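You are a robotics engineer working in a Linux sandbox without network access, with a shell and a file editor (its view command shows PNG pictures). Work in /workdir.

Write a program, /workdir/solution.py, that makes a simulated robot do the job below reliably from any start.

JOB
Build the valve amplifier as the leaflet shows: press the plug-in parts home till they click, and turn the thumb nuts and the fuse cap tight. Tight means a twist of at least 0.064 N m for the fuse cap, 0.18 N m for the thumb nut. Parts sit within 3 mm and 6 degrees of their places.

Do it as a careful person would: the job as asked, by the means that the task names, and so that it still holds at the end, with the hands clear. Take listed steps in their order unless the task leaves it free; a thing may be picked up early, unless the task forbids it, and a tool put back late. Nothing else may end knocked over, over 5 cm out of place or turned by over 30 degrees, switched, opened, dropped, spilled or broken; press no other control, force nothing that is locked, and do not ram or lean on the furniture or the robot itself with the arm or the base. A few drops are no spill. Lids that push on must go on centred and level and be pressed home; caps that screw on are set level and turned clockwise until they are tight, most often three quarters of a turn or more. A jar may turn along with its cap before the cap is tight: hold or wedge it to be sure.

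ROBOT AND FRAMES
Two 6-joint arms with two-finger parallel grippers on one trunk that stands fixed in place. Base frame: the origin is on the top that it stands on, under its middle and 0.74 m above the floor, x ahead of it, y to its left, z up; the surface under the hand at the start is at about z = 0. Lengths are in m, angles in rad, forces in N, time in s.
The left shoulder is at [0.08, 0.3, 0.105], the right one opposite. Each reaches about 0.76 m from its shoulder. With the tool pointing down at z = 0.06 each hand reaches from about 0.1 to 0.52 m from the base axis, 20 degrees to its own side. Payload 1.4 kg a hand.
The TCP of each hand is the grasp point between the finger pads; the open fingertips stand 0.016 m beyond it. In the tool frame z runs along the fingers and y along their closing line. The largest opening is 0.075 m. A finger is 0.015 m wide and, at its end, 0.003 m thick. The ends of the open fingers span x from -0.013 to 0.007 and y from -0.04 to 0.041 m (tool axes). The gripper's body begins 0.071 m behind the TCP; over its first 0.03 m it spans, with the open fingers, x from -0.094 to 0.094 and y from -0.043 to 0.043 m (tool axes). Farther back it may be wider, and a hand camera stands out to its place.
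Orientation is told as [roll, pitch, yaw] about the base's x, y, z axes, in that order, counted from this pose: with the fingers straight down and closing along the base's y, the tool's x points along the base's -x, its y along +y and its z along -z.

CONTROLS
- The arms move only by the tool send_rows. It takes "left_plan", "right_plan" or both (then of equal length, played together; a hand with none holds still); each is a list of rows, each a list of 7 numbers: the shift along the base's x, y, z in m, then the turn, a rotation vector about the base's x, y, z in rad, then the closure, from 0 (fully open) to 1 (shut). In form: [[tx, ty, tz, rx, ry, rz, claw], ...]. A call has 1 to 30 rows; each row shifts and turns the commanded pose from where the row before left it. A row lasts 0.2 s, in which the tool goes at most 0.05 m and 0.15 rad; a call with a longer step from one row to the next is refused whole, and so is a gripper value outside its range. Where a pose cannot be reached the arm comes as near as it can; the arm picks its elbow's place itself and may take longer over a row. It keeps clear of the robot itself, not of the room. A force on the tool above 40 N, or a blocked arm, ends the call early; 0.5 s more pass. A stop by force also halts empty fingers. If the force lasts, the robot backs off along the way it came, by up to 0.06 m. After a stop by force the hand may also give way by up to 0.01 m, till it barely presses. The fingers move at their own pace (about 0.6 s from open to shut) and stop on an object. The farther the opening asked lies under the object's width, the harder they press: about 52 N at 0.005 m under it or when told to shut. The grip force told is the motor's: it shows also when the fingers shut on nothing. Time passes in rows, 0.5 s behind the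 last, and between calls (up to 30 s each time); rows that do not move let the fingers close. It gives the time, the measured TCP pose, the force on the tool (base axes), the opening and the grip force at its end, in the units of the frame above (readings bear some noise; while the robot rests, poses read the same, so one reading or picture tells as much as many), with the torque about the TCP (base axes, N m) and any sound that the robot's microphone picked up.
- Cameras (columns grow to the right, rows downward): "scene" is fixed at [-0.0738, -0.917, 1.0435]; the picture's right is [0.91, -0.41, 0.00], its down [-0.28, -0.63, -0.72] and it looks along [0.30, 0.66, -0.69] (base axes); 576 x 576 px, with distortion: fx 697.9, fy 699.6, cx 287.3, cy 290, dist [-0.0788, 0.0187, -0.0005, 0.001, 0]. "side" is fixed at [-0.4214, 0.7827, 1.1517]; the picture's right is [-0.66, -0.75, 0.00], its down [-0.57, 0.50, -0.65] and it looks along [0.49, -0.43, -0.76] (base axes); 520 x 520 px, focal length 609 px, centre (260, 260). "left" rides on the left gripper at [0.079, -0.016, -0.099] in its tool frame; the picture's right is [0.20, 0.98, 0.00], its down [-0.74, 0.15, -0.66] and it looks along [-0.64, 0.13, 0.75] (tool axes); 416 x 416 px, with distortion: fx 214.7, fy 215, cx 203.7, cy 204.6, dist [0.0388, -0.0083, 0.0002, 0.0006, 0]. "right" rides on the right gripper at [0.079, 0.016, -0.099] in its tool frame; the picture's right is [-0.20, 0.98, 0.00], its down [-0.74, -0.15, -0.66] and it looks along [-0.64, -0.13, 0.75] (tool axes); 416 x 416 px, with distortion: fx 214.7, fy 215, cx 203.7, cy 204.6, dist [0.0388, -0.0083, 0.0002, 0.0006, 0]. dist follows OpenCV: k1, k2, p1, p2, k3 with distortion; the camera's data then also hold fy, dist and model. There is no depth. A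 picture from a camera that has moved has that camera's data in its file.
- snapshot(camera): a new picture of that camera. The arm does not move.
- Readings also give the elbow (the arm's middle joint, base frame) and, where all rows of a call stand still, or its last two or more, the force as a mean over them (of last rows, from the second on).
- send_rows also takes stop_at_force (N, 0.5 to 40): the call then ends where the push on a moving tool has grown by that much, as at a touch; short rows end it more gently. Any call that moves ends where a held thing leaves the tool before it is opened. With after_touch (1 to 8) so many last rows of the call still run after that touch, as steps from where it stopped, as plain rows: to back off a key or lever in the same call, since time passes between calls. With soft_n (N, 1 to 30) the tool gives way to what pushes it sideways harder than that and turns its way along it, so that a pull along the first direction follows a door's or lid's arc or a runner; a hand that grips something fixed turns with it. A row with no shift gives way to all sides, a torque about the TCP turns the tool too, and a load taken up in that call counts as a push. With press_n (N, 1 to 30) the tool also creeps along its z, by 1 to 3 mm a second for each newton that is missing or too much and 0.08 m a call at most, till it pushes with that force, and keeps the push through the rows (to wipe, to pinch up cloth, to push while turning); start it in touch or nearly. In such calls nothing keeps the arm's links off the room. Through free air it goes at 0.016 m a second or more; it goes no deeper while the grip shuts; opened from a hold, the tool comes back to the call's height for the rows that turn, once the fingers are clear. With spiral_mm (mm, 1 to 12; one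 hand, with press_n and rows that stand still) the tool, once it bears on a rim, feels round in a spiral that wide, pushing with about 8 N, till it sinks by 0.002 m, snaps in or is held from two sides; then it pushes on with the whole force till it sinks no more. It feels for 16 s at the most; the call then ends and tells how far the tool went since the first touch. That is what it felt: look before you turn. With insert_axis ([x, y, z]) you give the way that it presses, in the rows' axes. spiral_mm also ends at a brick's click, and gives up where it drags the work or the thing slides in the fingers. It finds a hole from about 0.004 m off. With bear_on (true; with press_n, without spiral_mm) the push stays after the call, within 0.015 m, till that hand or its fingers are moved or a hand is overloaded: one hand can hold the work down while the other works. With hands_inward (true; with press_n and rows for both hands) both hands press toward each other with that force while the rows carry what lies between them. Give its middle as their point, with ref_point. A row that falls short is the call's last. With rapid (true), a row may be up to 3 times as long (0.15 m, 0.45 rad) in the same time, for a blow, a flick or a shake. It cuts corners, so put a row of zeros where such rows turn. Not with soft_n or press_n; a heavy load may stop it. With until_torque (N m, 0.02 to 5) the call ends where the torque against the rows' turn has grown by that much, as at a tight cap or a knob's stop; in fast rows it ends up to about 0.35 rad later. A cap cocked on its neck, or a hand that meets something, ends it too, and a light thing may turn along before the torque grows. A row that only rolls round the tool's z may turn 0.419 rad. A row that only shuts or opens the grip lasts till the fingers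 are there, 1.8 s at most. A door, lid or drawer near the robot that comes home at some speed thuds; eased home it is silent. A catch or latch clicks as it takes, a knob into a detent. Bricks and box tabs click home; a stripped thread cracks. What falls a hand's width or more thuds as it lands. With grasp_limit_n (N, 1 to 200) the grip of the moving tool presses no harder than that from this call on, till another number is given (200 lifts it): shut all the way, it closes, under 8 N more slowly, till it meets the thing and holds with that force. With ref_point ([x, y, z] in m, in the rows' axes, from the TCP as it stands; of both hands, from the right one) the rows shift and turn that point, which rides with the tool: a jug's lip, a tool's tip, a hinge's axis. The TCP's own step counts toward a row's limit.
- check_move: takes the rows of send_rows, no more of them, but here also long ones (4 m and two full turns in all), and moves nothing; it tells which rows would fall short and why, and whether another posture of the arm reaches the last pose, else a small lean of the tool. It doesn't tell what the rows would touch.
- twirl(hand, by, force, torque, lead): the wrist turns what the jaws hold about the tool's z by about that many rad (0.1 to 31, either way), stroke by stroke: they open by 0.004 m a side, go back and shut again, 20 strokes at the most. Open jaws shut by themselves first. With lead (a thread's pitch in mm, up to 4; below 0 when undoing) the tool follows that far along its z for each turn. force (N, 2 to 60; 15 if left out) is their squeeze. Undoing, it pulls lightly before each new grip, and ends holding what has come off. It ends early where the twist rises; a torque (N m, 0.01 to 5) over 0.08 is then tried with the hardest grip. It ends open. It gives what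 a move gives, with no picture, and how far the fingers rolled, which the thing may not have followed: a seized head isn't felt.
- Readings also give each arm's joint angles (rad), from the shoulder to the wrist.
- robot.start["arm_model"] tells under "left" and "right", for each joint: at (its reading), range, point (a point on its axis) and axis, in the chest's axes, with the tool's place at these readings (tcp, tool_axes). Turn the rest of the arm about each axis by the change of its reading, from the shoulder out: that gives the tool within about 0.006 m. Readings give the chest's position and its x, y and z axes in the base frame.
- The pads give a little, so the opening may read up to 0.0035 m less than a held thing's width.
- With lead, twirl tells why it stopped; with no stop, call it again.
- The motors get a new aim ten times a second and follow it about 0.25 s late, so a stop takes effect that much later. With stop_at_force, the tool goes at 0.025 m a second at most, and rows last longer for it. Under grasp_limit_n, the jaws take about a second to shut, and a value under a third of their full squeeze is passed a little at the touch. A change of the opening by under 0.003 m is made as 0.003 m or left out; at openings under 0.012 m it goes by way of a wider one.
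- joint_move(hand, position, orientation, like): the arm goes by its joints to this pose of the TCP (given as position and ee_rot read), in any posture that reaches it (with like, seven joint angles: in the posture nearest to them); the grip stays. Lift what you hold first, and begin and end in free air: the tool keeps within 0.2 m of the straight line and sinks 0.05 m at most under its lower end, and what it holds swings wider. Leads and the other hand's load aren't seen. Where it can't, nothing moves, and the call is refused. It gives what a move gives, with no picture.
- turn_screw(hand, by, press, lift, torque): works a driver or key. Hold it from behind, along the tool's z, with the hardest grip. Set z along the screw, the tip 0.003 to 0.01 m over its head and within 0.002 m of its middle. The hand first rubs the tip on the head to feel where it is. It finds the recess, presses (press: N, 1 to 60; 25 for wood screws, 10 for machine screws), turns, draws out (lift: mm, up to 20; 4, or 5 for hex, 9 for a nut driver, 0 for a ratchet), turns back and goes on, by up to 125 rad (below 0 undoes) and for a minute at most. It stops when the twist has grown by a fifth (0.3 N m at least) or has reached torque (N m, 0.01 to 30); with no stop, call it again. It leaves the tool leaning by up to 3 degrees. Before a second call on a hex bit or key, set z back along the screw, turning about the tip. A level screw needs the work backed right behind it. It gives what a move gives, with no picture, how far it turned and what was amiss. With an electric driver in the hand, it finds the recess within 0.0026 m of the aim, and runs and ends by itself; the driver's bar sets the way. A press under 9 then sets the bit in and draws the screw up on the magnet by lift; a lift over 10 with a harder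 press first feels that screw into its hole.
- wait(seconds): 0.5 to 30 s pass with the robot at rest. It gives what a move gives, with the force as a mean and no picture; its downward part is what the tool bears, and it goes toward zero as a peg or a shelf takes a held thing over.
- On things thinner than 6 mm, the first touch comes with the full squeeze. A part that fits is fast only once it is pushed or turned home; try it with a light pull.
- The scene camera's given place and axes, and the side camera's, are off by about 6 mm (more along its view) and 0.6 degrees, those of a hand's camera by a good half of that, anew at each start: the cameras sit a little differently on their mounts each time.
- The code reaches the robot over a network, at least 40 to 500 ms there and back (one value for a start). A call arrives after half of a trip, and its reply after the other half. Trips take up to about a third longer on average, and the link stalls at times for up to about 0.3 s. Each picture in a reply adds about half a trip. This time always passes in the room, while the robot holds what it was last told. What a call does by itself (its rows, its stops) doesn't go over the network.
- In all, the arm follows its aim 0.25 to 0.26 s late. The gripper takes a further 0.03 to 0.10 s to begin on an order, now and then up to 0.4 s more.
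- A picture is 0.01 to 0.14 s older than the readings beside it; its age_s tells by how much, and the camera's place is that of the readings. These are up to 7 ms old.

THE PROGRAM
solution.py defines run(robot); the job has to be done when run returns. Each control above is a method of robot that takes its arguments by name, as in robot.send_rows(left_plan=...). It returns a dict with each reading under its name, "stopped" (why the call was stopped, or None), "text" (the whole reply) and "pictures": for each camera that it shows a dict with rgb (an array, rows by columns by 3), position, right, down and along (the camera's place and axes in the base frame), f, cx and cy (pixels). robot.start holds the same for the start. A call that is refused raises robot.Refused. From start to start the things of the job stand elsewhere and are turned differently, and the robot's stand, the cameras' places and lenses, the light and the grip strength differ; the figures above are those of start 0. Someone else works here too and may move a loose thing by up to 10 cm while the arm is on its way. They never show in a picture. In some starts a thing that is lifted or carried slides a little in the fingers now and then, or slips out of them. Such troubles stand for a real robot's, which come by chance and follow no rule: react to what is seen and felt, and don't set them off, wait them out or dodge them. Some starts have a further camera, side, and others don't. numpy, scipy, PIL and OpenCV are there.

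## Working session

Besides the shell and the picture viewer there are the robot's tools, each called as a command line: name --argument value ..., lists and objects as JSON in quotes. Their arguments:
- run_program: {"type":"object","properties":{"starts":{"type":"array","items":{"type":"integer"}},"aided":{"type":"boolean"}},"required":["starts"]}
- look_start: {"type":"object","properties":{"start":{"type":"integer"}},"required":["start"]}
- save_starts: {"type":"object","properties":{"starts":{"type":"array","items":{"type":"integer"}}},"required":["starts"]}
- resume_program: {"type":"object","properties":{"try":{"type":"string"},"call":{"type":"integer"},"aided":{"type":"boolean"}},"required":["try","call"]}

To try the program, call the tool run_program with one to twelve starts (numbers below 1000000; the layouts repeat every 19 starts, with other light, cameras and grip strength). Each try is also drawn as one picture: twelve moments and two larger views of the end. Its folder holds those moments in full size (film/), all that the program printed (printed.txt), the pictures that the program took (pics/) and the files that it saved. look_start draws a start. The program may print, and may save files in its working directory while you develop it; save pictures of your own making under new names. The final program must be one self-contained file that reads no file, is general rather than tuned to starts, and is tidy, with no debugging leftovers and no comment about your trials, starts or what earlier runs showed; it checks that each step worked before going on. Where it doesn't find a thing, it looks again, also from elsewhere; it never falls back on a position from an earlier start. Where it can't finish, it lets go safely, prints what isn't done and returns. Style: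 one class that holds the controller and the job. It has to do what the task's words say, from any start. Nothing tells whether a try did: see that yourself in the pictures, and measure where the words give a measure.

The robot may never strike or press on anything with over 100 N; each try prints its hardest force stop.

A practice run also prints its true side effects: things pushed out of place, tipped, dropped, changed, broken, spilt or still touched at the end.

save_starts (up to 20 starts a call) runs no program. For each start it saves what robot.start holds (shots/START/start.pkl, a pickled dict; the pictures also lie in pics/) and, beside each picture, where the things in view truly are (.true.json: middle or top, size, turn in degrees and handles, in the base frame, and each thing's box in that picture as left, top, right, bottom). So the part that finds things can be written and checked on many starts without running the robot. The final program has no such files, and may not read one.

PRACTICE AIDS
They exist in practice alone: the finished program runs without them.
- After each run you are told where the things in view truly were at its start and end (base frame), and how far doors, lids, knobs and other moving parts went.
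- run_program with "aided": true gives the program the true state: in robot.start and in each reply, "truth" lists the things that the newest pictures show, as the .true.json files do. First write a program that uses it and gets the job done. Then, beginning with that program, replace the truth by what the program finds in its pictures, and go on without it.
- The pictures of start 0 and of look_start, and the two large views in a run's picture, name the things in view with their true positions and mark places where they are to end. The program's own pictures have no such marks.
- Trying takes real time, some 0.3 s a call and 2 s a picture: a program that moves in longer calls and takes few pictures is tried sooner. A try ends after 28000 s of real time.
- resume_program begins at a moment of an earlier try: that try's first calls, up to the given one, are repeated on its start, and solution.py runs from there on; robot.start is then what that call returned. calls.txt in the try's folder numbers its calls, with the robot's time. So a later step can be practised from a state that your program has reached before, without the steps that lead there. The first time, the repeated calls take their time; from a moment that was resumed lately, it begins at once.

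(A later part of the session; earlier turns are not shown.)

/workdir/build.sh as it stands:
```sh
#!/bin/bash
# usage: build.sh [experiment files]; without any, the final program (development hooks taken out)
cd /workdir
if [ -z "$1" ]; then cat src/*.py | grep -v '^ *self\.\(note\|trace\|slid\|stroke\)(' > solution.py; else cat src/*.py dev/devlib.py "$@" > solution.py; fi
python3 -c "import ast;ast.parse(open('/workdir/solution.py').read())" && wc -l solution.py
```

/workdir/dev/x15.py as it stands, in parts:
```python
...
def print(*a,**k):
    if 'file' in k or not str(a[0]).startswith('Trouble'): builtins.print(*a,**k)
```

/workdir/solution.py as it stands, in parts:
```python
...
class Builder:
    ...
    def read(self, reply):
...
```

```bash
cd /workdir && ./build.sh && cat dev/ed.py && python3 - <<'E'
import ast,re,collections
src=open('/workdir/solution.py').read(); t=ast.parse(src)
L=src.split('\n')
print('long>120:',sum(len(l)>120 for l in L),' >130:',sum(len(l)>130 for l in L))
words=collections.Counter(re.findall(r'[A-Za-z_]\w*',src))
print('once:',[w for n in ast.walk(t) if isinstance(n,(ast.FunctionDef,)) for w in [n.name] if words[w]==1],[x.id for n in t.body if isinstance(n,ast.Assign) for x in ast.walk(n) if isinstance(x,ast.Name) and isinstance(x.ctx,ast.Store) and words[x.id]==1])
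for f in ast.walk(t):
    if isinstance(f,ast.FunctionDef):
        st={n.id for n in ast.walk(f) if isinstance(n,ast.Name) and isinstance(n.ctx,ast.Store)}|{a.arg for a in f.args.args}
        ld={n.id for n in ast.walk(f) if isinstance(n,ast.Name) and isinstance(n.ctx,ast.Load)}
        u=st-ld-{'_'}
        if u: print(f.name,u)
kw={k.arg for n in ast.walk(t) if isinstance(n,ast.Call) and getattr(n.func,'id','')=='Record' for k in n.keywords if k.arg}
at={n.attr for n in ast.walk(t) if isinstance(n,ast.Attribute) and isinstance(n.ctx,ast.Load)}
print('fields unused',kw-at,{n.attr for n in ast.walk(t) if isinstance(n,ast.Attribute) and isinstance(n.ctx,ast.Store)}-at)
print('no doc',[f.name for f in ast.walk(t) if isinstance(f,ast.FunctionDef) and not ast.get_docstring(f)])
names=collections.Counter(n.name for n in t.body if isinstance(n,ast.FunctionDef)); print([k for k,v in names.items() if v>1])
E
grep -n '.\{121,\}' src/*.py | grep -v 'self\.note' | cut -c1-400 | wc -l
```

```text
2317 solution.py
import sys
def sub(f,a,b,n=1):
    p='/workdir/src/'+f if not f.startswith(('/','dev')) else f; s=open(p).read()
    assert s.count(a)>=1,(f,a[:60]); assert n==0 or s.count(a)==n,(f,a[:60],s.count(a))
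    open(p,'w').write(s.replace(a,b))
def between(f,start,end,new):
    p='/workdir/src/'+f; s=open(p).read(); i=s.index(start); j=s.index(end,i+1) if end else len(s)
    open(p,'w').write(s[:i]+new+s[j:])
long>120: 62  >130: 12
once: ['__init__'] []
load_balls {'self'}
in_sight {'self', 'hand'}
fields unused {'motion', 'lean'} set()
no doc ['pose', 'shift', 'turn', 'inverse', 'to_twist', 'apply', 'unit', 'planar', 'angle_between', 'finger_balls', 'hand_balls', 'valve', 'pair', 'centre', 'lies', 'lens_of', 'given_pose', 'sample', 'warmth', 'unexpected', 'clarity_in', 'best_views', 'turns', 'shifts', 'arm_model', 'true_angles', 'motor_angles', 'run', 'line', 'features', 'brightness', 'clear', 'trace', 'grow', 'rows', 'hand_at', '__init__', 'read', 'posture', 'root', 'tool', 'reach', 'reach_or_fail', 'balls', 'load_balls', 'clearance', 'park', 'glide', 'set_fingers', 'look', 'look_from', 'forget', 'missing', 'holds', 'hand_over', 'let_go', 'is_down', 'run', 'free', 'fit_from']
[]
62
```

```bash
cd /workdir && grep -n '.\{121,\}' src/*.py | grep -v 'self\.note' | sed 's/^src\///; s/\.py:/:/' | cut -c1-200; grep -n 'in_sight\|load_balls' src/*.py dev/mock.py dev/n19.py dev/n20.py | cut -c1-150
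```

```text
20_things:67:    "rectifier": turned((0, 9, 0, 11, "core"), (0, 16, 11, 27, "brown"), (0, 14.8, 27, 80, "glass"), (0, 9, 80, 88, "glass"),
20_things:75:    "knob": turned((3, 13.7, 0, 17.5, "cream"), (0, 3, .1, .2, "brown"), (0, 12.5, 17.5, 19, "cream"), (0, 8.8, 19, 19.2, "gold")),
20_things:126:    return Record(kind=kind, shape=SHAPES[kind], T=T, floor=floor, fitted=False, known_end=kind == "fuse", stood_up=False,
20_things:163:        ball, solid = np.nonzero(cdist(flat, middles) - np.linalg.norm(solids.sizes[:, :3], axis=1) < (far + radii)[:, None])
30_vision:140:    return Record(points=points[keep], pixels=pixels[keep], across=across[keep], step=step[keep]) if keep.any() else None
30_vision:187:            motion = from_twist(np.linalg.solve(told + np.diag(prior), J.T @ (w * e) - prior * to_twist(motion))) @ motion
35_find:119:    motions = np.array([planar(x, y, yaw) for x in steps for y in steps for yaw in (np.linspace(-swing, swing, 3) if swing else [0])])
35_find:130:        pixels, shown = seen_at(view, (eye + d * depth[:, None]) @ motions[:, :3, :3].transpose(0, 2, 1) + motions[:, None, :3, 3])
35_find:182:    return max((fit_edges(thing(kind, T), best_views(views, T[:3, 3], 6), others, T, spread, (10, 6, 4, 2, 2)) for T in poses),
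35_find:202:        for option in [upright, turned_round(upright)] + [thing(item.kind, T, item.floor) for T in spot @ turns(12) @ lying(item.kind)]:
35_find:217:    """The part, in its pose, that best explains what the views show at a blob, with its rivals of other kinds; or None."""
35_find:258:    spokes = brightness(hole + r[:, None, None] * np.stack([np.cos(a), np.sin(a), 0 * a], -1)).reshape(len(r), 8, -1).mean(2)
35_find:301:    """How strongly views of its foot and of its top say that a lying part points as noted; negative for the other way."""
40_plan:41:                    index = next(k for k in range(len(dense) - 1, index, -1) if k == index + 1 or clear(dense[index], dense[k]))
40_plan:94:    """The taker's grasps with its fingers across the giver's, so that each hand centres the part one way, and their costs."""
40_plan:96:        balls = [robot_balls(hand, np.tile(T @ shift(z=-back), (7, 1, 1)), PARTS[kind].width + spare) for back, spare in stages]
40_plan:111:    """Grasps across a lying part, whose x is up, and what each costs. A tilt is an angle and whether the hand is turned round."""
40_plan:113:    return (np.array([shift(z=height) @ turn(X, skew * DEG) @ turn(Z, roll * DEG) @ grasp(0, (90 + tilt) * DEG) @ turn(Z, np.pi * back)
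40_plan:145:    grasps, costs = side_grasps([PARTS[kind].inset], [(0, 0), (15, 0), (-15, 0), (28, 0), (30, 1), (40, 1)], (0, -10, 10, -20, 20))
40_plan:164:        grasps, costs = side_grasps(heights, itertools.product(range(-50, 51, 10), (0, 1)), range(-32, 33, 8), (0, -25, 25, -42, 42))
40_plan:168:    return all_round(item.kind, grasps if item.T[2, 2] > 0 else shift(z=2 * middle) @ turn(X, np.pi) @ grasps, (leans / 35) ** 2)
40_plan:214:    own = np.hstack([seen_from(T, np.eye(3), ROOT[hand]), slides, joints, np.eye(6), joints * gravity_load(model.root, motor)])
50_control:16:        self.cameras = {name: given_pose(picture) for name, picture in robot.start["pictures"].items() if name not in HANDS}
50_control:71:        return robot_balls(hand, link_frames(self.root(hand), q), self.arms[hand].width if width is None else width, load)
50_control:91:        own = np.linalg.norm(centres[:, links:, None] - centres[:, None, :12], axis=-1) - radii[links:, None] - radii[:12]
50_control:110:        centres, radii = self.balls(OTHER[hand], postures and postures[OTHER[hand]], load=self.load_balls(other.load, other.grip))
50_control:111:        return centres, radii + np.pad(np.where(np.arange(len(LINK_BALLS)) < 4, .004, .025), (0, len(radii) - len(LINK_BALLS)))
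50_control:186:        """Corrects the tool till the point that lies tip beyond it rests where this pose puts it, or bears on something."""
50_control:200:        """Goes to a pose with the joints led so far that a point of the tool, or the held part's foot, pushes with a force."""
50_control:262:                    self.things += [thing("leaflet", self.room.T @ shift(.53, .12 * side) @ LEAFLET_LEAN) for side in BOTH]
55_find:35:                some = np.argsort(-gains / (1 + 2 * np.linalg.norm((postures - self.posture(hand)) * LEVERS, axis=1)))[:100]
55_find:74:        return self.mat_grid(cell, TOPS[support.kind][0] + height, 0, support.T[:3, 3], np.linalg.norm(support.shape.half[:2]))
55_find:195:            others = [item for item in self.about(None) if np.linalg.norm(centre(item) - at) < np.linalg.norm(item.shape.half) + .15]
55_find:201:                    waiting += blobs(blob.cells & (gap_to_solids(blob.grid, 0, solids_of([item])) > .004), blob.grid, least)
55_find:210:            worth = shown.all(1) * (np.minimum(to @ T[:3, 2], .7) + .2) * (to[:, 2] > .5) / np.maximum(local[..., 2].mean(1), .13)
55_find:215:                    options.append((worth[k] + 2 - np.linalg.norm((postures[k] - self.posture(hand)) * LEVERS), (hand, postures[k])))
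55_find:229:                item.T = fit_edges(item, views, others, pose(None, centre(item)), [0, 0, .1, .004, .004, .001], (5, 3, 2)).T
60_handle:15:        rates[some] = np.where(gaps.min(-1) > -.003 * slack, crowding + 2 * np.maximum(1 - room[some] / .25, 0) ** 2, np.inf)
60_handle:19:        """The best way to take a thing from where it is, unlike those that failed: its cost, the grasp and the opening."""
60_handle:29:            fair = np.nonzero((back < .0135) & (width * np.sqrt(1 - skew ** 2) > PARTS[item.kind].width + .034 * skew + .002))[0]
60_handle:37:                        best = Record(hand=hand, cost=totals.min(), held=held[some[totals.argmin()]], width=width, lift=lift)
60_handle:41:        """What speaks against fitting a part with these poses of the tool, which are given for the part at height zero."""
60_handle:45:        return self.rate_lines(hand, lines.reshape(-1, 5, 4, 4), spec.width + .012, slack=slack).reshape(tools.shape[:-2])
60_handle:66:        grip = along(grip[:3, 2] * flat, apply(grip, pinched * Z) * flat, grip[:3, 0] * (flat if item.kind == "guard" else 1))
60_handle:152:        """Measures how the part sits in the fingers, and objects if it has slid or swung in them. Glass shows too faintly."""
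60_handle:162:            return fit_edges(start, [view], self.about(item), pads, [.01, swing, .01, slide, .0007, slide], (8, 5, 3, 2))
60_handle:178:        """The giver's posture and the taker's grasp for passing a part on in the air, rather over the mat than the work."""
60_handle:203:            if self.clearance(giver, give, solids, width, load).min() > .025 < self.clearance(taker, take, solids).min():
60_handle:266:                    cost = rates.min() + 20 * (.06 - room[k]) + (self.plan_route(thing(kind, poses[k]), fits).cost if fits else 0)
60_handle:273:        """Puts the held part on the mat as it rests best; where the grasp does not allow that, tipped as little as can be."""
60_handle:292:        """Moves a part to a spot from which it gets to its place; a short one that has fallen over is stood up on the way."""
60_handle:294:            self.parked = {hand: (ASIDE if slack and self.is_clear(hand, [ASIDE[hand]], .03) else PARKED)[hand] for hand in HANDS}
60_handle:295:            plan = min((self.plan_pick(hand, item, *any_grasps(item), slack) for hand in HANDS), key=lambda plan: plan.cost)
60_handle:313:            fits = {hand: costs + self.rate_place(hand, kind, place @ spins(kind)[:, None] @ grasps, slack).min(0) for hand in HANDS}
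60_handle:326:            plan, item = min(((self.plan_route(item, fits), item) for item in self.loose(kind)), key=lambda pair: pair[0].cost)
70_fit:27:        """Takes the held part to hover over its place, turned so that the hand has room all the way down; whim varies that turn."""
70_fit:106:        """Bears down ever harder with the point tip beyond the TCP, till something clicks; T is the tool's pose at no height."""
70_fit:137:                self.press(hand, self.aim_at(hand, place), (12, 18, 23, 28, 32, 36), inverse(self.tool(hand)) @ item.T[:, 3])
70_fit:147:        tools = (place @ turns()[:, None] @ np.array([grasp(spec.seat + top, lean, .016) for lean in leans])).reshape(-1, 4, 4)
70_fit:149:        rates = [self.rate_lines(hand, shifts(Z, (-.004, .02)) @ tools[:, None], width, [item]) + np.tile(4 * abs(leans), 24) for hand in HANDS]
70_fit:173:            rates = self.rate_lines(hand, shifts(Z, (spec.seat, spec.seat + .008)) @ tools[:, None], spec.width + .012, [item])
70_fit:186:        """Turns the hand through these poses; tells whether it met the twist asked for, which may show as slipping fingers."""
src/50_control.py:73:    def load_balls(self, item, grip):
src/50_control.py:110:        centres, radii = self.balls(OTHER[hand], postures and postures[OTHER[hand]], load=self.load_balls(other.load, other.grip
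src/50_control.py:149:        solids, load, balls = self.surroundings(), self.load_balls(arm.load, arm.grip), self.other_balls(hand)
src/50_control.py:241:    def in_sight(self, hand, cameras, points):
src/50_control.py:298:        local, shown = self.in_sight(hand, cameras, marks)
src/55_find.py:31:            local, shown = self.in_sight(hand, cameras, spots)
src/55_find.py:208:            local, shown = self.in_sight(hand, cameras, point + .025 * cross)
src/60_handle.py:196:        solids, load = self.surroundings(), self.load_balls(arm.load, arm.grip)
```

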